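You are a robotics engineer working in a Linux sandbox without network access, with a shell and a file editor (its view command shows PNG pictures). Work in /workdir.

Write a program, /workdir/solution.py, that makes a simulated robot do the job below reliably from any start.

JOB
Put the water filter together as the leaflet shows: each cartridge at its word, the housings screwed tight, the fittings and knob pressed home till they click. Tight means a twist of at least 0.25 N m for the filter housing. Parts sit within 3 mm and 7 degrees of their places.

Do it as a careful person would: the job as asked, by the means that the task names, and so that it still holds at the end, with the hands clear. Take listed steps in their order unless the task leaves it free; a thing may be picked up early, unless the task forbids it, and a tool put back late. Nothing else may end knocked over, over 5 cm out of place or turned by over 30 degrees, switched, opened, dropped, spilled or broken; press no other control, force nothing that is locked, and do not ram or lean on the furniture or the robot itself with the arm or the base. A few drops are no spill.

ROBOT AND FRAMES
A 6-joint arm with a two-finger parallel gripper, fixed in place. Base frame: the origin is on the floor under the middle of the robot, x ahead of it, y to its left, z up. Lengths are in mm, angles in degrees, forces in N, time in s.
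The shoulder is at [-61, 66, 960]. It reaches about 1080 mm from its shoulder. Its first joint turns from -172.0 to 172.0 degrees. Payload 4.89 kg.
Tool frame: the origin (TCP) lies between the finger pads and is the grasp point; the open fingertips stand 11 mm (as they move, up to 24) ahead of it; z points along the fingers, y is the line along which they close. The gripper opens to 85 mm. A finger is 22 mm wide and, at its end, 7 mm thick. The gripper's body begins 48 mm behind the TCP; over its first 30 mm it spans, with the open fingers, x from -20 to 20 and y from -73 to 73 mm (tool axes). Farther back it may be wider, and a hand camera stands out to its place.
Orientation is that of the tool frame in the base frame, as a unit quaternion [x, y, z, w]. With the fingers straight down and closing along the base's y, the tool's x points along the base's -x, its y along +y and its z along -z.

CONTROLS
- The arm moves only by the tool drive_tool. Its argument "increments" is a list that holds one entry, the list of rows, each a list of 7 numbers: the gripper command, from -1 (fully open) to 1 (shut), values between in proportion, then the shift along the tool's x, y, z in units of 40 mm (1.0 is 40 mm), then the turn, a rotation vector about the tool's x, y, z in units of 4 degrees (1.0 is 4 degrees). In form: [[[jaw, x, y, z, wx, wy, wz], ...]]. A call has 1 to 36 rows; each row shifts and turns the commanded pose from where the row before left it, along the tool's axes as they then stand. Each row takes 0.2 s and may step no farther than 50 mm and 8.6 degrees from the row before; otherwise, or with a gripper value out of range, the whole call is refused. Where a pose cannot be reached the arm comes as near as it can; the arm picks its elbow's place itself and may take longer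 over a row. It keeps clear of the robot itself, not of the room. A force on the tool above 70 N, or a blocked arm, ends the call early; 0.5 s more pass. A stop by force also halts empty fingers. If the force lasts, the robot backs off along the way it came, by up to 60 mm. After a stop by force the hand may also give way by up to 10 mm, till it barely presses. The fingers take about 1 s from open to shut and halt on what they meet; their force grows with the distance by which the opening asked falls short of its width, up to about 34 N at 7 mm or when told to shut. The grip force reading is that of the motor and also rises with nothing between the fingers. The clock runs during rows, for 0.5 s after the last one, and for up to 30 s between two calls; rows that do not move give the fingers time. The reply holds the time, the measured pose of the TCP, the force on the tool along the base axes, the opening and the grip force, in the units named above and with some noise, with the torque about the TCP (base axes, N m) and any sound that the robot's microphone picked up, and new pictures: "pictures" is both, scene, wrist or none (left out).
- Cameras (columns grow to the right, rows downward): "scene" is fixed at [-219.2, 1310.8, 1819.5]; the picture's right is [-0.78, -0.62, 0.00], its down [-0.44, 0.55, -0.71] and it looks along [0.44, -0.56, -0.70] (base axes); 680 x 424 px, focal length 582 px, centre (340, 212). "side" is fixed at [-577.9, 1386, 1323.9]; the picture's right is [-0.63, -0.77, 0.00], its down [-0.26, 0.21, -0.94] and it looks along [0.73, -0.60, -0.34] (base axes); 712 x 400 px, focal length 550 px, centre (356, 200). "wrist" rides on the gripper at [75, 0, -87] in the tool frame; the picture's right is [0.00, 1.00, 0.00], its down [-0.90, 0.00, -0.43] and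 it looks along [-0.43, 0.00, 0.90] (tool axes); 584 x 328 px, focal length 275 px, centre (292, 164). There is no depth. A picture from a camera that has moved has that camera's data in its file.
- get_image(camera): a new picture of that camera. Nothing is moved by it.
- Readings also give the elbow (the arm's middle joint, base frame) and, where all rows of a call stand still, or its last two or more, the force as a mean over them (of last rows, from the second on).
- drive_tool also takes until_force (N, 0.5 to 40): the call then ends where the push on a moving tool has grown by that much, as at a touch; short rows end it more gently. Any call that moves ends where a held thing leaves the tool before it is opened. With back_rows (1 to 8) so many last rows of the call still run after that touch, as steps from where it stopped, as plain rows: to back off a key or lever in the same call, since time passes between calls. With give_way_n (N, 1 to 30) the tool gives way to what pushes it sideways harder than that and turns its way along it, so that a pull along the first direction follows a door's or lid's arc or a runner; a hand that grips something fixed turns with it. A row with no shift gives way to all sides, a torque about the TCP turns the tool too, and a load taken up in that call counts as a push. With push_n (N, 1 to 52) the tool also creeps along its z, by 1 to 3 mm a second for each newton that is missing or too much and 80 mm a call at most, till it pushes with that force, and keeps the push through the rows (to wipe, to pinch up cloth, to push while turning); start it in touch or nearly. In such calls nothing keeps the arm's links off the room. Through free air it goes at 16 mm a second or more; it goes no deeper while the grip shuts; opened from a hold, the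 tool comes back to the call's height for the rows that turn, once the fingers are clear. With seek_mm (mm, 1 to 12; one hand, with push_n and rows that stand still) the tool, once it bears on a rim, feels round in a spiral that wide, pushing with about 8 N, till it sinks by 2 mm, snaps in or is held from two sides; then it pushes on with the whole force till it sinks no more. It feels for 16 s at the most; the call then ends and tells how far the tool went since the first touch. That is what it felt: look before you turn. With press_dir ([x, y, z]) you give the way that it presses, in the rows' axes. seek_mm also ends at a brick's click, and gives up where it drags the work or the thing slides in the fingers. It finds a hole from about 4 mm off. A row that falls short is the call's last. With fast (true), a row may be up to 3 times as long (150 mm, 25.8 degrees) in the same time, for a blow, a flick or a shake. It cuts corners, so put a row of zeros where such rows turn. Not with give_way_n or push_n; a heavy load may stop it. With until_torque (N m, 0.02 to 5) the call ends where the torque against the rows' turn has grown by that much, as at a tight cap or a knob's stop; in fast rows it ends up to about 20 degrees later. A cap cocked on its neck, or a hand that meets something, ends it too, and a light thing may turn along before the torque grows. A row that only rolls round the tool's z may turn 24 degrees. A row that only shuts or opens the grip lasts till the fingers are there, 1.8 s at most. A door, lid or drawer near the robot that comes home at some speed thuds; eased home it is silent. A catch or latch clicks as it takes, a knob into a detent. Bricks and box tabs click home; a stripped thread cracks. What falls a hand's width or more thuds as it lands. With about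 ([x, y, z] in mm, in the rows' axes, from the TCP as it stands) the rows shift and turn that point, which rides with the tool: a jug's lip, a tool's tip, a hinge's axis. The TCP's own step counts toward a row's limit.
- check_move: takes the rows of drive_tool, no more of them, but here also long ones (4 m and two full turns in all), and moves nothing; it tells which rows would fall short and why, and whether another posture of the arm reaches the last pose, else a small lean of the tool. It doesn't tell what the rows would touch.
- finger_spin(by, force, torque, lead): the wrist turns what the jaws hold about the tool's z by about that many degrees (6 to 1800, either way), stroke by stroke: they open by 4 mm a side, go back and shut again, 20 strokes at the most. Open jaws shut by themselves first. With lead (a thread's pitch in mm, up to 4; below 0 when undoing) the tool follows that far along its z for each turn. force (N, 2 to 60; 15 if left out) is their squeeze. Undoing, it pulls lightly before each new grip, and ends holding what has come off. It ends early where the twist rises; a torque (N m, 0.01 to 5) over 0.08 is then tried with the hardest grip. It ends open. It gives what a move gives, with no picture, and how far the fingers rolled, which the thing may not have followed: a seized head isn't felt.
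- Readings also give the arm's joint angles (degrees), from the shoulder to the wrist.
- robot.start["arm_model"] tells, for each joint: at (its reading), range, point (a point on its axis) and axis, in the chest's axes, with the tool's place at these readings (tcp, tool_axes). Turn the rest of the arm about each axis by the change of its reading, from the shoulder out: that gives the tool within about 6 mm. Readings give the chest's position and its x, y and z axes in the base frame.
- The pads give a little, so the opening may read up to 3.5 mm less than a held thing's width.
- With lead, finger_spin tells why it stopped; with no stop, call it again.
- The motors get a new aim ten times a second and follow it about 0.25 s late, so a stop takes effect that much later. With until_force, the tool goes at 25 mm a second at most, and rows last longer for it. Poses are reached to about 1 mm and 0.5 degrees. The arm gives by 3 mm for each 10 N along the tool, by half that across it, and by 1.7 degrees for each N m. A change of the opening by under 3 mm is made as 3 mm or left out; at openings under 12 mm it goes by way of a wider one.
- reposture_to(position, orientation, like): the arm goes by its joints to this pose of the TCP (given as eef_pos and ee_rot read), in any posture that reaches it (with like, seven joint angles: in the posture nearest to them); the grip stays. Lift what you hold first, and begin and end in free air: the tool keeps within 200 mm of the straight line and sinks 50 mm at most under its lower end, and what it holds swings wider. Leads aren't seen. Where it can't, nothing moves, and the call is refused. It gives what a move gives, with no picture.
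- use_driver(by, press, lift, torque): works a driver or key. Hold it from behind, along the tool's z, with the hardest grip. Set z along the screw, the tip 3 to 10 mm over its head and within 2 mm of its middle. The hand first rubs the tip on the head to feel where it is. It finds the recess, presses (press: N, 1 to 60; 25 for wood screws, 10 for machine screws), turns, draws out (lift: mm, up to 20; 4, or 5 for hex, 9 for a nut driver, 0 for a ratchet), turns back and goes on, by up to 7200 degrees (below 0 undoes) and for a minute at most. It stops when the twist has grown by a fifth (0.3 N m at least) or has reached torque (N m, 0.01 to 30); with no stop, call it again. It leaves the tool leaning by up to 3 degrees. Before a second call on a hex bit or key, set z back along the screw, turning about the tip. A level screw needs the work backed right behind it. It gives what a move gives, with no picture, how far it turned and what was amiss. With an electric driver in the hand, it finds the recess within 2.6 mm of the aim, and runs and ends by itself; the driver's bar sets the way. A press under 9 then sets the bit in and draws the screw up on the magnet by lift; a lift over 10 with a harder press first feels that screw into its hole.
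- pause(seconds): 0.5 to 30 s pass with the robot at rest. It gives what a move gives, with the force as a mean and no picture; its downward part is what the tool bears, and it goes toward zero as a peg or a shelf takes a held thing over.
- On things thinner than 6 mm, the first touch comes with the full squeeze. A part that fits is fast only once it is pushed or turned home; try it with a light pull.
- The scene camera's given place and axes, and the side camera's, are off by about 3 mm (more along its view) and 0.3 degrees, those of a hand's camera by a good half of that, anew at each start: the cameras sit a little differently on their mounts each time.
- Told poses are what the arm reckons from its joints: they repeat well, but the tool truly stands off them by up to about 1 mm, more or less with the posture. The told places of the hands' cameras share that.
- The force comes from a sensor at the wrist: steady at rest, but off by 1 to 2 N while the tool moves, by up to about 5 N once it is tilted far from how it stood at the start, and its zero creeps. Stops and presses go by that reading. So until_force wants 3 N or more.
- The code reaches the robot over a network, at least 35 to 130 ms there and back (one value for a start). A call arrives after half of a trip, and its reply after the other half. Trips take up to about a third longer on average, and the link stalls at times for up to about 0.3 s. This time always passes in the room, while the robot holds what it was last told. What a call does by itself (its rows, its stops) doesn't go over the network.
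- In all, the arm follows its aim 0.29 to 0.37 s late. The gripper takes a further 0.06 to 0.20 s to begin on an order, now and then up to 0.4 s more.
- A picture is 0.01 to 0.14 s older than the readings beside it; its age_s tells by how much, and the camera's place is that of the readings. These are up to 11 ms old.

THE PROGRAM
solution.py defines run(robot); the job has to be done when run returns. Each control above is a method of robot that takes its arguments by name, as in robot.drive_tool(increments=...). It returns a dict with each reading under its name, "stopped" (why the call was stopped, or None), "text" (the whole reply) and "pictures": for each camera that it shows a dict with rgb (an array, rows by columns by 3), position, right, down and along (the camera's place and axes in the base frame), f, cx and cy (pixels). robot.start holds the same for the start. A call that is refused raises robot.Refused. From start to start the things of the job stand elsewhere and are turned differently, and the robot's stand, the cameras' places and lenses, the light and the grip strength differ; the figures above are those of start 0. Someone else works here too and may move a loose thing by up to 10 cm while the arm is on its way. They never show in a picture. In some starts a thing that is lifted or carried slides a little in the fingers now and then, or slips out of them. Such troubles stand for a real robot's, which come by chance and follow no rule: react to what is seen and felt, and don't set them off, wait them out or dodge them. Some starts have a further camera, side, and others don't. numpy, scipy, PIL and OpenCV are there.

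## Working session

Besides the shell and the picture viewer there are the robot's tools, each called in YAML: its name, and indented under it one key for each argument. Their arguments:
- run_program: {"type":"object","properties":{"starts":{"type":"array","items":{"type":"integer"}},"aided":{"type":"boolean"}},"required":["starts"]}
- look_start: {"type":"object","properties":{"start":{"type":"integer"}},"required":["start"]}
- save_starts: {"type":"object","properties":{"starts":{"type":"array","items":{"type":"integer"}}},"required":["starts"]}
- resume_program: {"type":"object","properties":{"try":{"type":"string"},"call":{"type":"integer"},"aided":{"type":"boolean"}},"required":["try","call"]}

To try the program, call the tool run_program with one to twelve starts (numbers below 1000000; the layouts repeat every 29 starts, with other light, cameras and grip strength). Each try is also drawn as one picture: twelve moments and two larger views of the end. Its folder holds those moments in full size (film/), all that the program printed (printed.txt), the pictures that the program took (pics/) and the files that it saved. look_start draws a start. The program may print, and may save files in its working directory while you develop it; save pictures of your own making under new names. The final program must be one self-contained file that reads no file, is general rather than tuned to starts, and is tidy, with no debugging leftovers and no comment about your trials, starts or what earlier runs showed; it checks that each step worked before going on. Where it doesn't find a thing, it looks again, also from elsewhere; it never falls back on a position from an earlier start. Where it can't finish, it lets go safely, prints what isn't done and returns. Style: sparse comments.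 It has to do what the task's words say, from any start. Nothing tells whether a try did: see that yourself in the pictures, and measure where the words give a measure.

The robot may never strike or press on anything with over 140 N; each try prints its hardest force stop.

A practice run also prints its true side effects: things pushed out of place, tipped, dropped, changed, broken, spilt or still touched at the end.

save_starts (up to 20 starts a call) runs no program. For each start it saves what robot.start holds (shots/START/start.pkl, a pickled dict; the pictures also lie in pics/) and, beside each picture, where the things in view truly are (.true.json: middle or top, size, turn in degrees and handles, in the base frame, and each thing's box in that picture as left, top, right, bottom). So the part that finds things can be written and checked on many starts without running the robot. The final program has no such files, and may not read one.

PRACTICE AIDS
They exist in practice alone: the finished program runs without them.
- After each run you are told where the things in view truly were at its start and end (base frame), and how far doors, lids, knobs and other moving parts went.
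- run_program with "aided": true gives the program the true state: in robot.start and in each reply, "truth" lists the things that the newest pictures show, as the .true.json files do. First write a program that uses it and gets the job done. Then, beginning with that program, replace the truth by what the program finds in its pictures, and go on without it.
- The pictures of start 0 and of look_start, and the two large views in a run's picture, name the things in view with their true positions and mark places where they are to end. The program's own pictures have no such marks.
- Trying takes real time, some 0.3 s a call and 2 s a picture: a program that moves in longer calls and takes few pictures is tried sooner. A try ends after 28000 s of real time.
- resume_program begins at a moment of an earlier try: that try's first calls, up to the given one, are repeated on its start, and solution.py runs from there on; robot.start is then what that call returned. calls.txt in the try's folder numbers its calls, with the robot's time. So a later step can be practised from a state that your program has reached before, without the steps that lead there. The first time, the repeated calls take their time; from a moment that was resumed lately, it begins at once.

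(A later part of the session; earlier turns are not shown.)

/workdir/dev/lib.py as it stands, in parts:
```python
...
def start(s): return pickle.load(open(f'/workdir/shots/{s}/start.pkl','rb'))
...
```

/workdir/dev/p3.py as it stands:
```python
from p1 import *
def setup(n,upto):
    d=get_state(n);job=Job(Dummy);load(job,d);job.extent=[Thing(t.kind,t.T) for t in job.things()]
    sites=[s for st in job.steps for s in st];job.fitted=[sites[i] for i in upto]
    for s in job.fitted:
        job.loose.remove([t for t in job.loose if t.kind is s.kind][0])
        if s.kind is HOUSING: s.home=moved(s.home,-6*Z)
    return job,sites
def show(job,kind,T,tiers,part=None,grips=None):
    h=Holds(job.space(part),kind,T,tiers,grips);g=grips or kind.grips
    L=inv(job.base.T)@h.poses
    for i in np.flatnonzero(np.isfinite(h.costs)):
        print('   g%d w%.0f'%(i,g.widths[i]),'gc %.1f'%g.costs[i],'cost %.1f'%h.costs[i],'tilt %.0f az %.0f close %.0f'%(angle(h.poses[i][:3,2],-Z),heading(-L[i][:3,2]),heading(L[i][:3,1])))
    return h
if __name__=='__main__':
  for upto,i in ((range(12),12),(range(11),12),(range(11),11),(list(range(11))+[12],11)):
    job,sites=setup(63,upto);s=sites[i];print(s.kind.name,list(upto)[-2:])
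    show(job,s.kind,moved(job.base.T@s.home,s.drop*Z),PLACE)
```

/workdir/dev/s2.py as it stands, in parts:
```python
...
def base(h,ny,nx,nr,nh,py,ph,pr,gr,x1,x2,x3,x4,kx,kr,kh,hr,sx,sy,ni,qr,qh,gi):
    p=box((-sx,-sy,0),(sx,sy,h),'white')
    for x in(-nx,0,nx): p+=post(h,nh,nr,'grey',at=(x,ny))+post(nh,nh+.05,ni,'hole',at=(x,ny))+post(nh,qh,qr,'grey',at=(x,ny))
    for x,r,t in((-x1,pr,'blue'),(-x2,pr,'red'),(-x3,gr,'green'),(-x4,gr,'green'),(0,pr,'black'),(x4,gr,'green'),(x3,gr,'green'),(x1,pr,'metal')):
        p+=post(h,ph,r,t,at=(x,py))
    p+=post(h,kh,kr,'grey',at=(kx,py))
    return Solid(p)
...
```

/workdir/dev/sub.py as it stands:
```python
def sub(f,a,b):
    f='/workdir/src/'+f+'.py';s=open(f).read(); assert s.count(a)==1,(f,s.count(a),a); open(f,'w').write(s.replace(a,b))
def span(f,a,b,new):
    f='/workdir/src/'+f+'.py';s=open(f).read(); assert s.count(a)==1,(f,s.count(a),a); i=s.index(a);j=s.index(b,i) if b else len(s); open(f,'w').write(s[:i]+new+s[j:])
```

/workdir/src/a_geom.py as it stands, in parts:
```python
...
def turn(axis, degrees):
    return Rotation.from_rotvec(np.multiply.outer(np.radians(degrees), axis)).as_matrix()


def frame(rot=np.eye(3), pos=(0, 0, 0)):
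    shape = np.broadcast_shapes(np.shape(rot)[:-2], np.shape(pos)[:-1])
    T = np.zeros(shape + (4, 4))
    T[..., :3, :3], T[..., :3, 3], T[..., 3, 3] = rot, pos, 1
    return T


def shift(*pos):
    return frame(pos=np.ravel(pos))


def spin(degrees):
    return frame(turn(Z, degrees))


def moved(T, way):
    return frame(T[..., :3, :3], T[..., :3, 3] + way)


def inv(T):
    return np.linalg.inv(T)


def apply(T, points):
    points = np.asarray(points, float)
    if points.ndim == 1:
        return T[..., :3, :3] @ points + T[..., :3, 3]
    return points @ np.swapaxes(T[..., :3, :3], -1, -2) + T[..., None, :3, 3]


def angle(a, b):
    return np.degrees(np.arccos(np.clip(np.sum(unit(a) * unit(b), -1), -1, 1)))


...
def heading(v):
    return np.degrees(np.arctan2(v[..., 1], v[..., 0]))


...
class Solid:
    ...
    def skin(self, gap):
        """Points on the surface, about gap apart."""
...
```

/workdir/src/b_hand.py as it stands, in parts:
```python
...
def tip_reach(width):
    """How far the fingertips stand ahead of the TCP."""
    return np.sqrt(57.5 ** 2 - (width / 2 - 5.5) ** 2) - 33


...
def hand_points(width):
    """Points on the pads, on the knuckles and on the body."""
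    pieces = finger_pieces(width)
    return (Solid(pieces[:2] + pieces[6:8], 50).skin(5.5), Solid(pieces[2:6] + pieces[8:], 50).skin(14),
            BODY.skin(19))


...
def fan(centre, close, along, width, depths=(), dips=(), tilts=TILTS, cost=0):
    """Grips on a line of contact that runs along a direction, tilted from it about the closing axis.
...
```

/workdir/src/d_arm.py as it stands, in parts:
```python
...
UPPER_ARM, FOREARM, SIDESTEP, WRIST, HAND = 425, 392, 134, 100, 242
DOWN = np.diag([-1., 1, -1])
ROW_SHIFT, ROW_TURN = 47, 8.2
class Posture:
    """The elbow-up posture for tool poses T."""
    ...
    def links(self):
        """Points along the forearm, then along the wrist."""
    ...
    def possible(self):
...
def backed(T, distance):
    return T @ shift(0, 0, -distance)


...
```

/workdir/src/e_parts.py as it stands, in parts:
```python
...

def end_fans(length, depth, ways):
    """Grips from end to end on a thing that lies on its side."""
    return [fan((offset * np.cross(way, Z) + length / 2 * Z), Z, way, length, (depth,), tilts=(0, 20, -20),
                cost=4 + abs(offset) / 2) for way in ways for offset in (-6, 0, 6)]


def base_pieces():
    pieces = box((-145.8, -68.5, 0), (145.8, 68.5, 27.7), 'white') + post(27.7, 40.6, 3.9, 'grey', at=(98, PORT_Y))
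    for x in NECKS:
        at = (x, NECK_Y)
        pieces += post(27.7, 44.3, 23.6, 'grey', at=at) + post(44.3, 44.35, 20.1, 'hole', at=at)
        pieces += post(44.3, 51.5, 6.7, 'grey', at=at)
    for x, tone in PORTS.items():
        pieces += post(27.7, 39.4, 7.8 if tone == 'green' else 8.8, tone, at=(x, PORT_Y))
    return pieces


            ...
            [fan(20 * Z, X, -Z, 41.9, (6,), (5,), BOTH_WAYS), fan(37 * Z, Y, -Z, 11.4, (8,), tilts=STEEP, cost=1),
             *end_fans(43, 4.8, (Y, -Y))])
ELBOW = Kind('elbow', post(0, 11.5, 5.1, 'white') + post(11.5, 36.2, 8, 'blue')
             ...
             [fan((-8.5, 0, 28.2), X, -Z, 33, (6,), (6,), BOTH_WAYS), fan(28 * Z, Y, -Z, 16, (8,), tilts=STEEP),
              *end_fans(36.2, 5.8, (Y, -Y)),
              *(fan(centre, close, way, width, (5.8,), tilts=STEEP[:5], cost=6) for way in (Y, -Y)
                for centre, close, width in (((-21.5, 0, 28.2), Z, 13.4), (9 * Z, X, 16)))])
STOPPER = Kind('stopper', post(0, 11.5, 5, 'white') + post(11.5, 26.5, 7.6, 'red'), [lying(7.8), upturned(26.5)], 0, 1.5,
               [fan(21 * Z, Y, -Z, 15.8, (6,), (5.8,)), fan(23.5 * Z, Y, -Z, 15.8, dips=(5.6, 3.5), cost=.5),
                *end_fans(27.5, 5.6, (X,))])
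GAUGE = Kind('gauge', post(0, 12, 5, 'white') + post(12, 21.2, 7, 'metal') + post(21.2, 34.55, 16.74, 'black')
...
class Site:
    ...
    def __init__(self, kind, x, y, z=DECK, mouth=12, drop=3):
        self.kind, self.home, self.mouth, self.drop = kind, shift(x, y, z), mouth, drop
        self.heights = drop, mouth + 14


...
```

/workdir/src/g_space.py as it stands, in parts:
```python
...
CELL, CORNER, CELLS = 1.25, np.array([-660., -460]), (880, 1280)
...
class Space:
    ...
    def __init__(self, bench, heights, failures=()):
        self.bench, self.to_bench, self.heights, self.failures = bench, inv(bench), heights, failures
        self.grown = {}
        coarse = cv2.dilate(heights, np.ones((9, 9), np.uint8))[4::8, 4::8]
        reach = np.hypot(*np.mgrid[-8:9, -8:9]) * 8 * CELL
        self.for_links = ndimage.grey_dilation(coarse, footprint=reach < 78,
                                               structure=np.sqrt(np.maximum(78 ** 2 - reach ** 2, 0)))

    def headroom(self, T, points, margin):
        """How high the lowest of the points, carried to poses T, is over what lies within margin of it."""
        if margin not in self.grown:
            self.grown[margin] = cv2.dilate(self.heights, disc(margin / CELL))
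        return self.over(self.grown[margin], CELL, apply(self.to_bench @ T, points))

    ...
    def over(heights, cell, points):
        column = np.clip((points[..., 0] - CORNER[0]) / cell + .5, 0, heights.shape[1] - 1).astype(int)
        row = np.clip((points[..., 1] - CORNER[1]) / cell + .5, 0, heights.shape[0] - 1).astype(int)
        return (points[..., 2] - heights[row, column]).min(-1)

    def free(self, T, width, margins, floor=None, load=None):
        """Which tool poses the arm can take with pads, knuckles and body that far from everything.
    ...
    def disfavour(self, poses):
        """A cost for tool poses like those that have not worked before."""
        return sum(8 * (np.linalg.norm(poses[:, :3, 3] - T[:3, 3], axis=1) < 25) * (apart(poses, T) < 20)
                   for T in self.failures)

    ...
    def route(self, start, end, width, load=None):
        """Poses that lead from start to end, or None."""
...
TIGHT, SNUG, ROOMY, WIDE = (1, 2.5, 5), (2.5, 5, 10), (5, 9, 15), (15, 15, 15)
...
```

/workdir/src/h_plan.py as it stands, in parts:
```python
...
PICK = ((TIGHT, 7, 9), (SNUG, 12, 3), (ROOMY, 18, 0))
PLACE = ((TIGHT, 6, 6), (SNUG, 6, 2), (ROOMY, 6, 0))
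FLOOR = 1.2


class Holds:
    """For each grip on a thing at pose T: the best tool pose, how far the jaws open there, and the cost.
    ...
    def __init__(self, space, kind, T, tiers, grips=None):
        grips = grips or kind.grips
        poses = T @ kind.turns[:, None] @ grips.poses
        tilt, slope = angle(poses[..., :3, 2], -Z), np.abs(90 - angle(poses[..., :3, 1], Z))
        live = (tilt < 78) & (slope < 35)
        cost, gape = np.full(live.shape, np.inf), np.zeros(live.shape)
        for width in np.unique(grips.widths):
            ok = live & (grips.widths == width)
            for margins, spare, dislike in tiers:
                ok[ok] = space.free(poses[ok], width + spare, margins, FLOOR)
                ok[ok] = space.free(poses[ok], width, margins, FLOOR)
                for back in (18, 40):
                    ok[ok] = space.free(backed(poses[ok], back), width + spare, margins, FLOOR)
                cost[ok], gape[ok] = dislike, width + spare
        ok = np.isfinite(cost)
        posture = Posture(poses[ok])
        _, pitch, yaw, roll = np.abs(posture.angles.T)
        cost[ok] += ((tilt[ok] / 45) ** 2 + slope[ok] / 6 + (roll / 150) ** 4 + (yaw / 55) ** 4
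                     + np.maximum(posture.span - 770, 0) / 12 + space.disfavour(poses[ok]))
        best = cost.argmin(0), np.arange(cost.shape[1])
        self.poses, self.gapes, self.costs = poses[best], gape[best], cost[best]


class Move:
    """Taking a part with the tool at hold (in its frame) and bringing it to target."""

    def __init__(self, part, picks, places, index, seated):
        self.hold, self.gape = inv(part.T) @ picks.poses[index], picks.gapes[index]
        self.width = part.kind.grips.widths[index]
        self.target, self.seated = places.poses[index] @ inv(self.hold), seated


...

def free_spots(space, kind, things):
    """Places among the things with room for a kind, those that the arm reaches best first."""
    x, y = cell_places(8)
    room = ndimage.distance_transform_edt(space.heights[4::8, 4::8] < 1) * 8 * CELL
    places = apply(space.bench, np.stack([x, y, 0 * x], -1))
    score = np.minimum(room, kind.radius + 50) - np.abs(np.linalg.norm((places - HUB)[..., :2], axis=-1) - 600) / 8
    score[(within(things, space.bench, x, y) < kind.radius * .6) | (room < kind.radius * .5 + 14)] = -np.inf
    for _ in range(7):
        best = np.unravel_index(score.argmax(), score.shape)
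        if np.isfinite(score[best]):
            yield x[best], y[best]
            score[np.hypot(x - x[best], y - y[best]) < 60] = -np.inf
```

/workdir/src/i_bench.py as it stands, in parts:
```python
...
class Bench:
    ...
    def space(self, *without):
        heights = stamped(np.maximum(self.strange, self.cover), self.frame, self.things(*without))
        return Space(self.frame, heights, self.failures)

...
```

View /tmp/hm.png

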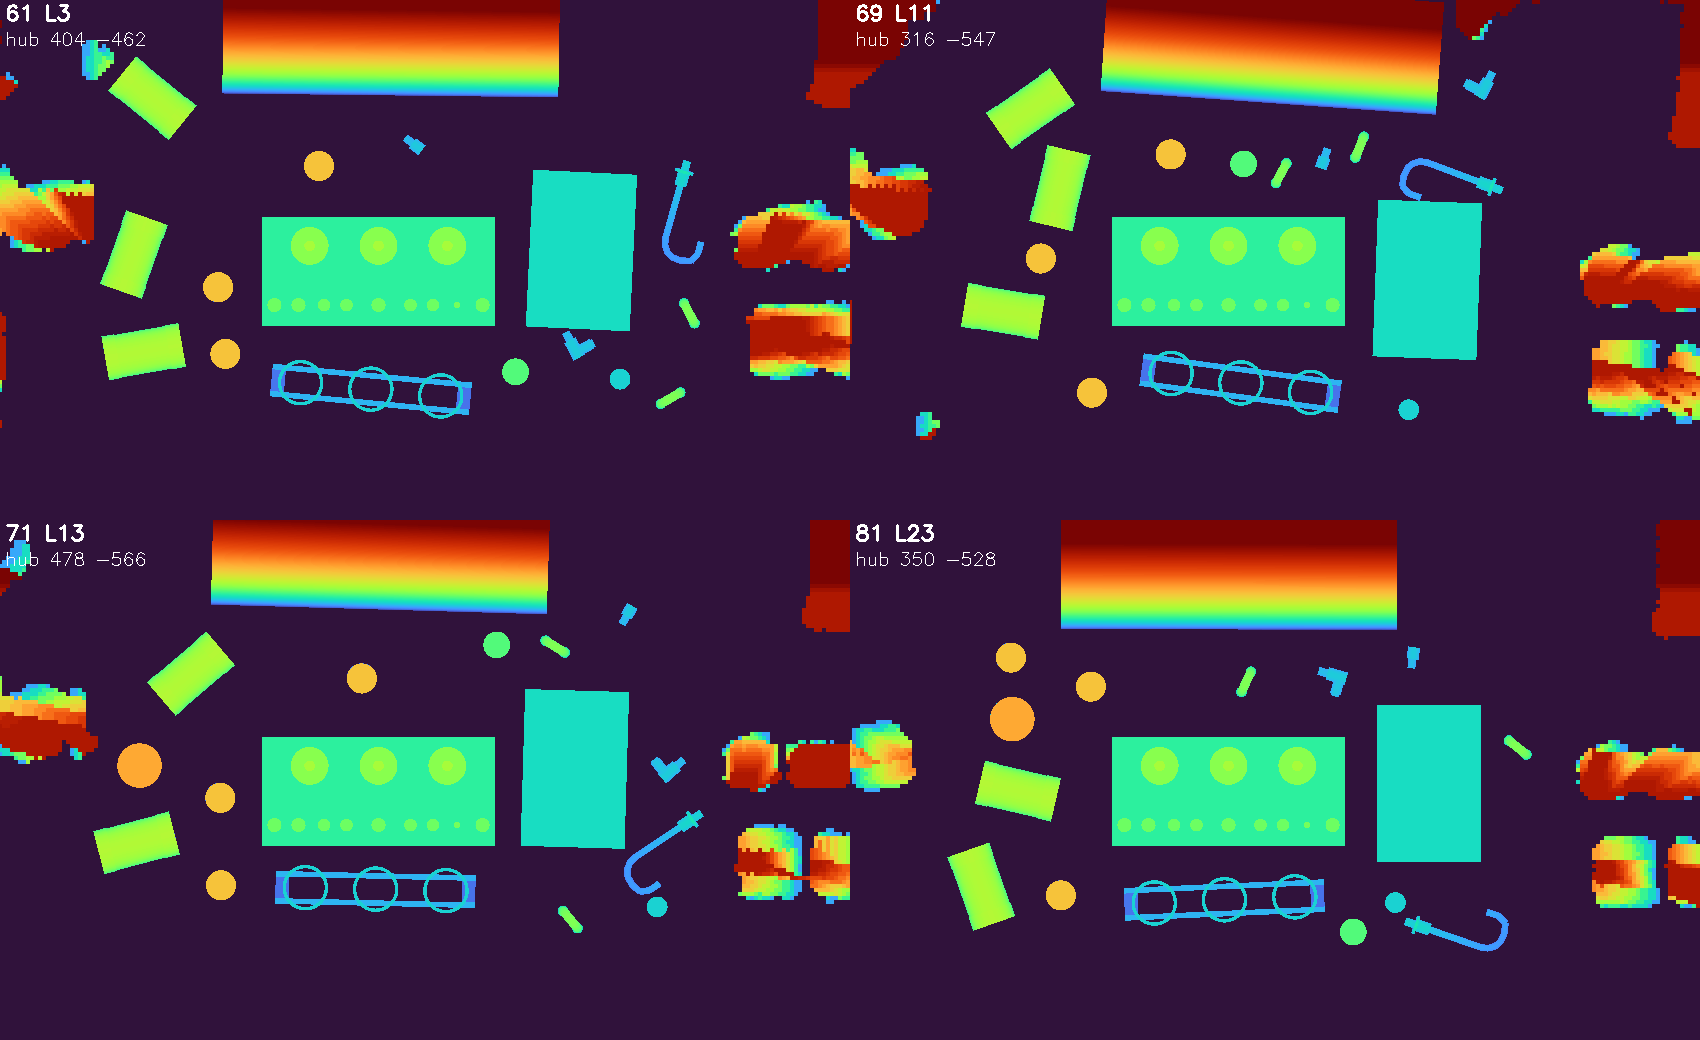

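```bash
cd /workdir/dev && cat > p6.py <<'EOF'
from p3 import *
def why(job,part,T=None,spare=7,margins=TIGHT,grips=None,mx=79):
    sp=job.space(part);kind=part.kind;g=grips or kind.grips;T=part.T if T is None else T
    for i in range(len(g.widths)):
        r=[]
        for S in kind.turns:
            P=T@S@g.poses[i];tilt=angle(P[:3,2],-Z)
            if tilt>mx or abs(P[2,1])>.2: continue
            L=inv(job.base.T)@P;po=Posture(P)
            h=np.min([[float(sp.headroom(backed(P,b),pts,m)) for pts,m in zip(hand_points(round(w)),margins)] for w,b in((g.widths[i]+spare,0),(g.widths[i],0),(g.widths[i]+spare,18),(g.widths[i]+spare,40))],0)
            lk=sp.over(sp.for_links,8*CELL,apply(sp.to_bench,po.links()))
            r.append('g%d w%.0f tilt %.0f az %.0f'%(i,g.widths[i],tilt,heading(-L[:3,2]))+f' {h.round(1)} links {lk:.0f} poss {po.possible()} ang {po.angles.round()} span {po.span:.0f}')
        for x in r[:2]: print(x)
if __name__=='__main__':
    job,sites=setup(int(sys.argv[1]),range(int(sys.argv[2])))
    why(job,[t for t in job.loose if t.kind.name.startswith(sys.argv[3])][int(sys.argv[4]) if len(sys.argv)>4 else 0])
EOF
python p6.py 81 12 elbow | head -40; echo; python p6.py 69 12 elbow | grep -v 'tilt [3-7]. '; echo;  python p6.py 61 12 elbow | grep -v 'tilt [3-7]. '
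```

```text
g52 w33 tilt 75 az -16 [  -8.1  -17.8 -126.3] links -176 poss False ang [-106.   -1.   75.  -91.] span 501
g53 w33 tilt 75 az -16 [  -8.1  -17.8 -126.3] links -176 poss False ang [-106.   -1.   75.   89.] span 501
g54 w33 tilt 60 az -16 [ -4.5  -3.8 -10.9] links -118 poss True ang [-103.   -5.   60.  -95.] span 495
g55 w33 tilt 60 az -16 [ 2.   5.1 -4.4] links -112 poss True ang [-103.   -5.   60.  -96.] span 495
g56 w33 tilt 60 az -16 [ -4.5  -3.8 -39.9] links -118 poss True ang [-103.   -5.   60.   85.] span 495
g57 w33 tilt 60 az -16 [  2.    5.1 -33.4] links -112 poss True ang [-103.   -5.   60.   84.] span 495
g58 w33 tilt 52 az -16 [-4.4  6.5  4.6] links -90 poss True ang [-101.   -6.   52.  -98.] span 497
g59 w33 tilt 52 az -16 [ 2.  18.3 11. ] links -88 poss True ang [-101.   -6.   52.  -98.] span 497
g60 w33 tilt 52 az -16 [ -4.4   6.5 -21.9] links -90 poss True ang [-101.   -6.   52.   82.] span 497
g61 w33 tilt 52 az -16 [  2.   18.3 -15.6] links -88 poss True ang [-101.   -6.   52.   82.] span 497
g62 w33 tilt 45 az -16 [-4.  18.6 18. ] links -70 poss True ang [-99.  -7.  45. -99.] span 501
g63 w33 tilt 45 az -16 [ 2.  24.6 24. ] links -67 poss True ang [ -99.   -7.   45. -100.] span 502
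g64 w33 tilt 45 az -16 [-4.  18.6 -6. ] links -70 poss True ang [-99.  -7.  45.  81.] span 501
g65 w33 tilt 45 az -16 [ 2.  24.6 -0. ] links -67 poss True ang [-99.  -7.  45.  80.] span 502
g66 w33 tilt 38 az -16 [-3.5 22.4 27.2] links -49 poss True ang [ -97.   -7.   37. -101.] span 509
g67 w33 tilt 38 az -16 [ 2.  27.9 32.7] links -44 poss True ang [ -97.   -7.   37. -102.] span 510
g68 w33 tilt 38 az -16 [-3.5 22.4  9.8] links -49 poss True ang [-97.  -7.  37.  79.] span 509
g69 w33 tilt 38 az -16 [ 2.  27.9 15.3] links -44 poss True ang [-97.  -7.  37.  78.] span 510
g70 w33 tilt 30 az -16 [-2.7 26.5 44.9] links -21 poss True ang [ -94.   -7.   29. -103.] span 520
g71 w33 tilt 30 az -16 [ 2.  31.2 49.5] links -17 poss True ang [ -94.   -7.   29. -104.] span 521
g72 w33 tilt 30 az -16 [-2.7 26.5 27.4] links -21 poss True ang [-94.  -7.  29.  77.] span 520
g73 w33 tilt 30 az -16 [ 2.  31.2 32.1] links -17 poss True ang [-94.  -7.  29.  76.] span 521
g74 w33 tilt 20 az -16 [-1.4 31.  60.7] links 33 poss True ang [ -91.   -5.   19. -106.] span 538
g75 w33 tilt 20 az -16 [ 2.  34.4 64.1] links 146 poss True ang [ -90.   -5.   19. -106.] span 539
g76 w33 tilt 20 az -16 [-1.4 31.  48.4] links 33 poss True ang [-91.  -5.  19.  74.] span 538
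g77 w33 tilt 20 az -16 [ 2.  34.4 51.8] links 146 poss True ang [-90.  -5.  19.  74.] span 539
g78 w33 tilt 10 az -16 [ 0.2 34.9 69. ] links 112 poss True ang [ -87.   -3.    9. -109.] span 561
g79 w33 tilt 10 az -16 [ 2.  36.7 70.8] links 114 poss True ang [ -87.   -3.    9. -109.] span 561
g80 w33 tilt 10 az -16 [ 0.2 34.9 67.5] links 112 poss True ang [-87.  -3.   9.  71.] span 561
g81 w33 tilt 10 az -16 [ 2.  36.7 69.3] links 114 poss True ang [-87.  -3.   9.  71.] span 561
g82 w33 tilt 0 az -2 [ 2.  38.  73.4] links 69 poss True ang [ -83.    0.    0. -113.] span 585
g83 w33 tilt 0 az -2 [ 2.  38.  73.4] links 69 poss True ang [ -83.    0.    0. -113.] span 585
g84 w33 tilt 0 az -2 [ 2.  38.  73.4] links 69 poss True ang [-83.   0.   0.  67.] span 585
g85 w33 tilt 0 az -2 [ 2.  38.  73.4] links 69 poss True ang [-83.   0.   0.  67.] span 585
g86 w33 tilt 15 az 164 [-0.6 33.1 66. ] links 62 poss True ang [ -78.    7.  -13. -118.] span 627
g87 w33 tilt 15 az 164 [ 2.  35.7 68.7] links 65 poss True ang [ -78.    7.  -13. -118.] span 627
g88 w33 tilt 15 az 164 [-0.6 33.1 66. ] links 62 poss True ang [-78.   7. -13.  62.] span 627
g89 w33 tilt 15 az 164 [ 2.  35.7 68.7] links 65 poss True ang [-78.   7. -13.  62.] span 627
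g90 w33 tilt 30 az 164 [-2.7 26.5 47.5] links 61 poss True ang [ -74.   17.  -25. -126.] span 670
g91 w33 tilt 30 az 164 [ 2.  31.2 52.2] links 64 poss True ang [ -74.   17.  -25. -125.] span 668

g74 w33 tilt 20 az -118 [ -1.4 -64.7  18.5] links 12 poss True ang [-93. -19.  -7. 161.] span 591
g75 w33 tilt 20 az -118 [  2.  -63.6  14.8] links 15 poss True ang [-93. -19.  -7. 161.] span 592
g76 w33 tilt 20 az -118 [ -1.4 -64.7  18.5] links 12 poss True ang [-93. -19.  -7. -19.] span 591
g77 w33 tilt 20 az -118 [  2.  -63.6  14.8] links 15 poss True ang [-93. -19.  -7. -19.] span 592
g78 w33 tilt 10 az -118 [  0.2 -67.6  20.3] links 49 poss True ang [-94.  -9.  -3. 161.] span 626
g79 w33 tilt 10 az -118 [   2.   -65.7 -155.1] links 51 poss True ang [-94.  -9.  -3. 161.] span 625
g80 w33 tilt 10 az -118 [  0.2 -67.6  20.3] links 49 poss True ang [-94.  -9.  -3. -19.] span 626
g81 w33 tilt 10 az -118 [  2.  -65.7  22.1] links 51 poss True ang [-94.  -9.  -3. -19.] span 625
g82 w33 tilt 0 az 36 [   2.   -75.7 -219.6] links -71 poss True ang [-95.   0.  -0. 162.] span 665
g83 w33 tilt 0 az 36 [   2.   -75.7 -219.6] links -71 poss True ang [-95.   0.  -0. 162.] span 665
g84 w33 tilt 0 az 36 [  2.  -75.7  73.4] links -71 poss True ang [-95.   0.  -0. -18.] span 665
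g85 w33 tilt 0 az 36 [  2.  -75.7  73.4] links -71 poss True ang [-95.   0.  -0. -18.] span 665
g86 w33 tilt 15 az 62 [  -0.6 -102.  -292.7] links -200 poss True ang [-96.  14.   4. 164.] span 730
g87 w33 tilt 15 az 62 [   2.   -99.9 -290.1] links -197 poss True ang [-96.  14.   4. 164.] span 731
g88 w33 tilt 15 az 62 [  -0.6 -102.  -208.5] links -200 poss True ang [-96.  14.   4. -16.] span 730
g89 w33 tilt 15 az 62 [   2.   -99.9 -205.8] links -197 poss True ang [-96.  14.   4. -16.] span 731
g134 w36 tilt 0 az 36 [ 2.2 38.2 73.3] links -69 poss True ang [-96.   0.  -0.  73.] span 668
g135 w36 tilt 0 az 36 [  2.2  38.2 -80.3] links -69 poss True ang [ -96.    0.   -0. -107.] span 668
g136 w36 tilt 20 az 152 [  -1.2 -221.1 -184.9] links -168 poss True ang [-90.   8. -18.  66.] span 713
g137 w36 tilt 20 az 152 [  -1.2 -221.1 -184.9] links -168 poss True ang [ -90.    8.  -18. -114.] span 713
g138 w36 tilt 20 az -28 [-1.2 31.2 62.5] links 3 poss True ang [-103.   -4.   20.   79.] span 630
g139 w36 tilt 20 az -28 [-1.2 31.2 62.5] links 3 poss True ang [-103.   -4.   20. -101.] span 630
g140 w36 tilt 0 az 36 [ 2.2 38.2  9.5] links -71 poss True ang [-96.   0.  -0.  73.] span 670
g141 w36 tilt 0 az 36 [  2.2  38.2 -86.6] links -71 poss True ang [ -96.    0.   -0. -107.] span 670
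g142 w36 tilt 20 az 152 [  -1.2 -232.7 -201.2] links -168 poss True ang [-90.   8. -18.  65.] span 716
g143 w36 tilt 20 az 152 [  -1.2 -232.7 -201.2] links -168 poss True ang [ -90.    8.  -18. -115.] span 716
g144 w36 tilt 20 az -28 [-1.2 31.2 62.5] links 10 poss True ang [-102.   -4.   20.   78.] span 632
g145 w36 tilt 20 az -28 [-1.2 31.2 56.7] links 10 poss True ang [-102.   -4.   20. -102.] span 632
g146 w36 tilt 0 az 36 [  2.2  38.2 -28.1] links -91 poss True ang [-95.   0.  -0.  72.] span 673
g147 w36 tilt 0 az 36 [  2.2  38.2 -90.7] links -91 poss True ang [ -95.    0.   -0. -108.] span 673
g148 w36 tilt 20 az 152 [  -1.2 -241.  -201.2] links -186 poss True ang [-89.   8. -18.  65.] span 720
g149 w36 tilt 20 az 152 [  -1.2 -241.  -201.2] links -186 poss True ang [ -89.    8.  -18. -115.] span 720
g150 w36 tilt 20 az -28 [-1.2 31.2 62.5] links 10 poss True ang [-102.   -4.   20.   78.] span 635
g151 w36 tilt 20 az -28 [-1.2 31.2 32.4] links 10 poss True ang [-102.   -4.   20. -102.] span 635
g166 w13 tilt 0 az 36 [   2.2 -197.1  -56.6] links -69 poss True ang [-94.   0.  -0.  71.] span 672
g167 w13 tilt 0 az 36 [   2.2 -197.1  -84.5] links -69 poss True ang [ -94.    0.   -0. -109.] span 672
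g168 w13 tilt 15 az 152 [  -0.5 -222.4  -90.1] links -141 poss True ang [-89.   6. -14.  66.] span 708
g169 w13 tilt 15 az 152 [  -0.5 -222.4 -126.5] links -141 poss True ang [ -89.    6.  -14. -114.] span 708
g170 w13 tilt 15 az -28 [-0.5 33.3 43. ] links 32 poss True ang [-99.  -4.  14.  75.] span 640
g171 w13 tilt 15 az -28 [ -0.5  33.3 -42.7] links 32 poss True ang [ -99.   -4.   14. -105.] span 640
g174 w16 tilt 0 az 36 [   2.2  -49.7 -241.3] links -90 poss True ang [-96.   0.  -0. 163.] span 679
g175 w16 tilt 0 az 36 [  2.2 -49.7  74.6] links -90 poss True ang [-96.   0.  -0. -17.] span 679
g176 w16 tilt 15 az -118 [ -0.5 -46.3  67.2] links 32 poss True ang [-94. -14.  -5. 162.] span 620
g177 w16 tilt 15 az -118 [ -0.5 -46.3  67.2] links 32 poss True ang [-94. -14.  -5. -18.] span 620
g178 w16 tilt 15 az 62 [  -0.5 -213.8 -321.6] links -219 poss True ang [-97.  15.   4. 165.] span 744
g179 w16 tilt 15 az 62 [  -0.5 -213.8 -244.7] links -219 poss True ang [-97.  15.   4. -15.] span 744

g24 w33 tilt 20 az -62 [-13.1  26.4  45.6] links -93 poss False ang [-95. -17.  11.  32.] span 180
g25 w33 tilt 20 az -62 [-10.5  29.8  49. ] links -90 poss False ang [-95. -17.  11.  31.] span 181
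g26 w33 tilt 20 az -62 [-13.1  26.4  45.6] links -93 poss False ang [ -95.  -17.   11. -148.] span 180
g27 w33 tilt 20 az -62 [-10.5  29.8  49. ] links -90 poss False ang [ -95.  -17.   11. -149.] span 181
g28 w33 tilt 10 az -62 [-15.2  20.1  55.9] links 73 poss True ang [-90.  -9.   5.  28.] span 226
g29 w33 tilt 10 az -62 [-13.4  22.   57.7] links 75 poss True ang [-90.  -9.   5.  28.] span 226
g30 w33 tilt 10 az -62 [-15.2  20.1  55.9] links 73 poss True ang [ -90.   -9.    5. -152.] span 226
g31 w33 tilt 10 az -62 [-13.4  22.   57.7] links 75 poss True ang [ -90.   -9.    5. -152.] span 226
g32 w33 tilt 0 az -28 [-17.2  18.   53.4] links 129 poss True ang [-87.  -0.  -0.  25.] span 275
g33 w33 tilt 0 az -28 [-17.2  18.   53.4] links 129 poss True ang [-87.  -0.  -0.  25.] span 275
g34 w33 tilt 0 az -28 [-17.2  18.   53.4] links 129 poss True ang [ -87.   -0.   -0. -155.] span 275
g35 w33 tilt 0 az -28 [-17.2  18.   53.4] links 129 poss True ang [ -87.   -0.   -0. -155.] span 275
g36 w33 tilt 15 az 118 [-9.5 13.1 46. ] links 161 poss True ang [-83.  14.  -6.  21.] span 350
g37 w33 tilt 15 az 118 [-12.1  15.7  48.7] links 163 poss True ang [-83.  14.  -6.  21.] span 352
g38 w33 tilt 15 az 118 [-9.5 13.1 46. ] links 161 poss True ang [ -83.   14.   -6. -159.] span 350
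g39 w33 tilt 15 az 118 [-12.1  15.7  48.7] links 163 poss True ang [ -83.   14.   -6. -159.] span 352
g116 w36 tilt 0 az -28 [-17.8  18.2  53.3] links 157 poss True ang [-86.  -0.  -0. 114.] span 286
g117 w36 tilt 0 az -28 [-17.8  18.2  53.3] links 157 poss True ang [-86.  -0.  -0. -66.] span 286
g118 w36 tilt 20 az -152 [-21.2  11.2  46. ] links 139 poss True ang [-73.  -4. -20. 103.] span 285
g119 w36 tilt 20 az -152 [-21.2  11.2  44.3] links 139 poss True ang [-73.  -4. -20. -77.] span 285
g120 w36 tilt 20 az 28 [-21.2  11.2  42.5] links 38 poss True ang [-97.  12.  16. 127.] span 307
g121 w36 tilt 20 az 28 [-21.2  11.2  42.5] links 38 poss True ang [-97.  12.  16. -53.] span 307
g122 w36 tilt 0 az -28 [-17.8  18.2  53.3] links 157 poss True ang [-85.  -0.  -0. 114.] span 285
g123 w36 tilt 0 az -28 [-17.8  18.2  53.3] links 157 poss True ang [-85.  -0.  -0. -66.] span 285
g124 w36 tilt 20 az -152 [-20.4  12.1  46. ] links 139 poss True ang [-72.  -4. -20. 102.] span 286
g125 w36 tilt 20 az -152 [-20.4  12.1  47.1] links 139 poss True ang [-72.  -4. -20. -78.] span 286
g126 w36 tilt 20 az 28 [-21.2  11.2  42.5] links 41 poss True ang [-97.  12.  16. 127.] span 305
g127 w36 tilt 20 az 28 [-21.2  11.2  42.5] links 41 poss True ang [-97.  12.  16. -53.] span 305
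g128 w36 tilt 0 az -28 [-17.8  18.2  53.3] links 157 poss True ang [-84.  -0.  -0. 113.] span 285
g129 w36 tilt 0 az -28 [-17.8  18.2  53.3] links 157 poss True ang [-84.  -0.  -0. -67.] span 285
g130 w36 tilt 20 az -152 [-18.5  15.5  46. ] links 139 poss True ang [-72.  -4. -20. 101.] span 287
g131 w36 tilt 20 az -152 [-18.5  15.5  51.6] links 139 poss True ang [-72.  -4. -20. -79.] span 287
g132 w36 tilt 20 az 28 [-21.2  11.2  42.5] links 51 poss True ang [-96.  12.  16. 126.] span 303
g133 w36 tilt 20 az 28 [-21.2  11.2  42.5] links 51 poss True ang [-96.  12.  16. -54.] span 303
g152 w13 tilt 0 az -28 [-17.8  18.2  54.7] links 129 poss True ang [-89.  -0.  -0. 117.] span 277
g153 w13 tilt 0 az -28 [-17.8  18.2  54.7] links 129 poss True ang [-89.  -0.  -0. -63.] span 277
g154 w13 tilt 15 az -152 [-16.   17.6  50.7] links 153 poss True ang [-79.  -5. -14. 108.] span 272
g155 w13 tilt 15 az -152 [-16.   17.6  44.8] links 153 poss True ang [-79.  -5. -14. -72.] span 272
g156 w13 tilt 15 az 28 [-20.5  13.3  47.2] links 70 poss True ang [-97.   9.  12. 127.] span 294
g157 w13 tilt 15 az 28 [-20.5  13.3  47.2] links 70 poss True ang [-97.   9.  12. -53.] span 294
g160 w16 tilt 0 az -28 [-17.8  18.2  54.6] links 171 poss True ang [-85.  -0.  -0.  23.] span 295
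g161 w16 tilt 0 az -28 [-17.8  18.2  54.6] links 171 poss True ang [ -85.   -0.   -0. -157.] span 295
g162 w16 tilt 15 az 118 [-20.5  13.3  47.2] links 162 poss True ang [-81.  14.  -5.  19.] span 370
g163 w16 tilt 15 az 118 [-20.5  13.3  47.2] links 162 poss True ang [ -81.   14.   -5. -161.] span 370
g164 w16 tilt 15 az -62 [-16.2  21.   54.1] links 112 poss True ang [-89. -13.   7.  27.] span 222
g165 w16 tilt 15 az -62 [-16.2  21.   54.1] links 112 poss True ang [ -89.  -13.    7. -153.] span 222
```

```bash
cd /workdir/dev && python - <<'EOF'
from sub import *
span('h_plan','class Move:','def free_spots','''class Stop:
    """A pose at which a part can be put down or taken up; with a site, in that site."""

    def __init__(self, space, kind, T, site=None):
        self.space, self.kind, self.T, self.seated = space, kind, T, site is not None
        self.drop, self.hover = (site.drop, site.mouth + 14) if site else (0, 15)

    @functools.cached_property
    def picks(self):
        return Holds(self.space, self.kind, self.T, PICK)

    @functools.cached_property
    def places(self):
        return Holds(self.space, self.kind, moved(self.T, self.drop * Z), PLACE)


class Move:
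    """Taking a part at one stop, with the tool at hold in the part's frame, and bringing it to target."""

    def __init__(self, start, end, index):
        pick, place = start.picks.poses[index], moved(end.places.poses[index], -end.drop * Z)
        self.hold, self.gape, self.width = inv(start.T) @ pick, start.picks.gapes[index], start.kind.grips.widths[index]
        self.target, self.seated = place @ inv(self.hold), end.seated
        load = apply(inv(self.hold), start.kind.solid.skin(7))
        self.passable = start.space.route(pick, moved(place, end.hover * Z), self.width, load) is not None


def standoff(kind, hold, width):
    """How far back from a grip the fingertips are clear of the thing."""
    return np.clip(tip_reach(width) - apply(inv(hold), kind.points)[:, 2].min() + 12, 30, 65)


class Planner:
    """Finds moves for a part in a space that doesn't hold that part. kit: the things that mark out the bench."""

    def __init__(self, space, part, kit):
        self.space, self.part, self.kit, self.kind = space, part, kit, part.kind
        self.start = Stop(space, self.kind, part.T)

    def grippable(self):
        return np.isfinite(self.start.picks.costs).any()

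    def cheapest(self, goal, stops=()):
        """The cost and the first move of the cheapest chain of moves to the goal, by way of any of the stops."""
        starts, ends = [self.start, *stops], [goal, *stops]
        for _ in range(8):
            legs = (np.array([stop.picks.costs for stop in starts])[:, None] + self.kind.grips.costs
                    + np.array([stop.places.costs for stop in ends]))
            costs, onward = legs.min(-1), np.r_[0, np.full(len(stops), np.inf)]
            for _ in range(2):
                onward[1:] = (costs[1:] + onward).min(1) + STOPOVER
            here, chain = 0, []
            while np.isfinite((costs[0] + onward).min()) and all(move.passable for move in chain):
                there = (costs[here] + onward).argmin()
                index = legs[here, there].argmin()
                chain.append(Move(starts[here], ends[there], index))
                if not chain[-1].passable:
                    ends[there].places.costs[index] = np.inf
                elif there == 0:
                    chain[0].cost, chain[0].legs = (costs[0] + onward).min(), len(chain)  #dbg
                    return (costs[0] + onward).min(), chain[0]
                here = there
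            if not chain:
                break
        return np.inf, None

    def bench_stops(self):
        """For one free spot after another, the poses in which the part could be laid down there."""
        rests = [rest for rest in self.kind.rests[:3] if apply(rest, self.kind.points)[:, 2].min() < 2]
        for x, y in free_spots(self.space, self.kind, self.kit):
            poses = [self.space.bench @ shift(x, y, 0) @ spin(degrees) @ shift(-apply(rest, self.kind.middle) * [1, 1, 0]) @ rest
                     for rest in rests for degrees in range(0, 360 if abs(rest[2, 2]) < .9 or self.kind.repeat else 1, 45)]
            stops = [Stop(self.space, self.kind, T) for T in poses if self.space.headroom(T, self.kind.points, 12) > -2]
            yield [stop for stop in stops if np.isfinite(stop.places.costs).any()]

    def aside(self):
        """A move to free bench."""
        for stops in self.bench_stops() if self.grippable() else ():
            stops.sort(key=lambda stop: (self.start.picks.costs + self.kind.grips.costs + stop.places.costs).min())
            for stop in stops[:2]:
                if move := self.cheapest(stop)[1]:
                    return move
        return None

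    def home(self, site, base):
        """The first move on the part's way to a site. A keyed part may stop in the site turned another way."""
        if not self.grippable():
            return None
        goal = Stop(self.space, self.kind, base @ site.home, site)
        head = self.kind.points[self.kind.points[:, 2] > 17]
        turned = [Stop(self.space, self.kind, T, site) for T in goal.T @ spin(np.arange(45, 360, 45))
                  if self.kind.repeat == 360 and self.space.headroom(T, head, 4) > 2]
        stops, move, enough = [], None, 12 + self.start.picks.costs.min()
        for more in itertools.chain([[], turned], self.bench_stops()):
            stops += more
            cost, move = self.cheapest(goal, stops)
            if cost < enough:
                break
            enough += 4
        return move

    def drag(self):
        """For a part that no grip can take: a pose of the shut fingertips on its top, and the way to slide it."""
        points = apply(self.part.T, self.kind.points)
        tops = points[points[:, 2] > points[:, 2].max() - 1.5]
        tops = tops[np.argsort(np.linalg.norm(tops - self.part.place, axis=1))][::max(1, len(tops) // 6)]
        grips = [G for tilt in (0, 20) for G in spin(np.arange(0, 360, 15)) @ fingertip(tilt)]
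        poses = np.array([moved(G, top) for top in tops for G in grips])
        costs = strain(poses) + self.space.disfavour(poses) + np.repeat(np.arange(len(tops)), len(grips)) / 2
        options = []
        for way in 45 * turn(Z, np.arange(0, 360, 20)) @ X:
            steps = np.outer((.15, .3, .5, .75, 1), way)
            if self.space.headroom(moved(self.part.T, steps), self.kind.points, 0).min() < -2:
                continue
            ok = self.space.free(poses, 0, SNUG, FLOOR)
            for step in steps:
                ok[ok] = self.space.free(moved(poses[ok], step), 0, SNUG, FLOOR)
            picks = Holds(self.space, self.kind, moved(self.part.T, way), PICK).costs + self.kind.grips.costs
            if ok.any():
                best = np.where(ok, costs, np.inf).argmin()
                options.append((costs[best] + min(picks.min(), 40) - np.isfinite(picks).mean() * 20, poses[best], way))
        return min(options, key=lambda option: option[0])[1:] if options else None


def fingertip(tilt):
    """The tool pose that sets the shut fingertips on the origin; tilted, with their lower edge."""
    return frame(turn(Y, tilt) @ DOWN) @ shift(11 * np.sign(tilt), 0, -tip_reach(0))


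''')
sub('h_plan','''        posture = Posture(poses[ok])
        _, pitch, yaw, roll = np.abs(posture.angles.T)
        cost[ok] += ((tilt[ok] / 45) ** 2 + slope[ok] / 6 + (roll / 150) ** 4 + (yaw / 55) ** 4
                     + np.maximum(posture.span - 770, 0) / 12 + space.disfavour(poses[ok]))
''','''        cost[ok] += strain(poses[ok]) + slope[ok] / 6 + space.disfavour(poses[ok])
''')
sub('h_plan','FLOOR = 1.2\n','''FLOOR, STOPOVER = 1.2, 4


def strain(poses):
    """A cost for tool poses that are tilted or near the end of the arm's range."""
    posture = Posture(poses)
    _, _, yaw, roll = np.abs(posture.angles.T)
    return ((angle(poses[:, :3, 2], -Z) / 45) ** 2 + (roll / 150) ** 4 + (yaw / 55) ** 4
            + np.maximum(posture.span - 770, 0) / 12)
''')
sub('e_parts',"        self.heights = drop, mouth + 14\n","")
span('e_parts','def end_fans','def base_pieces','''def side_fans(centres, close, width, dip, ways=(Y, -Y), cost=4):
    """Grips on a thing that lies on its side, from one of the ways; they serve only to move it."""
    return [fan(np.array(centre), close, np.cross(way, close), width, dips=(dip,), tilts=(90, 75, 105, 60, 120), cost=cost)
            for way in ways for centre in centres]


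''')
sub('e_parts',"*end_fans(43, 4.8, (Y, -Y))]","*side_fans([(x, 0, 21.5) for x in (-7, 7)], Z, 43, 4.8)]")
span('e_parts',"              *end_fans(36.2","STOPPER = Kind","""              *side_fans([(x, 0, 18.1) for x in (-6, 0, 6)], Z, 36.2, 5.8), *side_fans([(-21.5, 0, 28.2)], Z, 13.4, 5.8),
              *side_fans([(0, 0, 9)], X, 16, 5.8, cost=7)])
""")
sub('e_parts',"*end_fans(27.5, 5.6, (X,))","*side_fans([(0, y, 13.5) for y in (-6, 0, 6)], Z, 27.5, 5.6, (X,))")
sub('g_space',"""reach < 78,
                                               structure=np.sqrt(np.maximum(78 ** 2""","""reach < LINK_GIRTH,
                                               structure=np.sqrt(np.maximum(LINK_GIRTH ** 2""")
sub('d_arm',"DOWN = np.diag","LINK_GIRTH = 72\nDOWN = np.diag")
EOF
grep -n "def choose" -A26 ../src/j_job.py | head -5
```

```text
73:    def choose(self, site):
74-        """The next part to move for a site, and how."""
75-        for part in self.loose:
76-            if part.kind.fans and part.kind is not site.kind and self.on_base(part):
77-                move = self.planner(part).aside()
```

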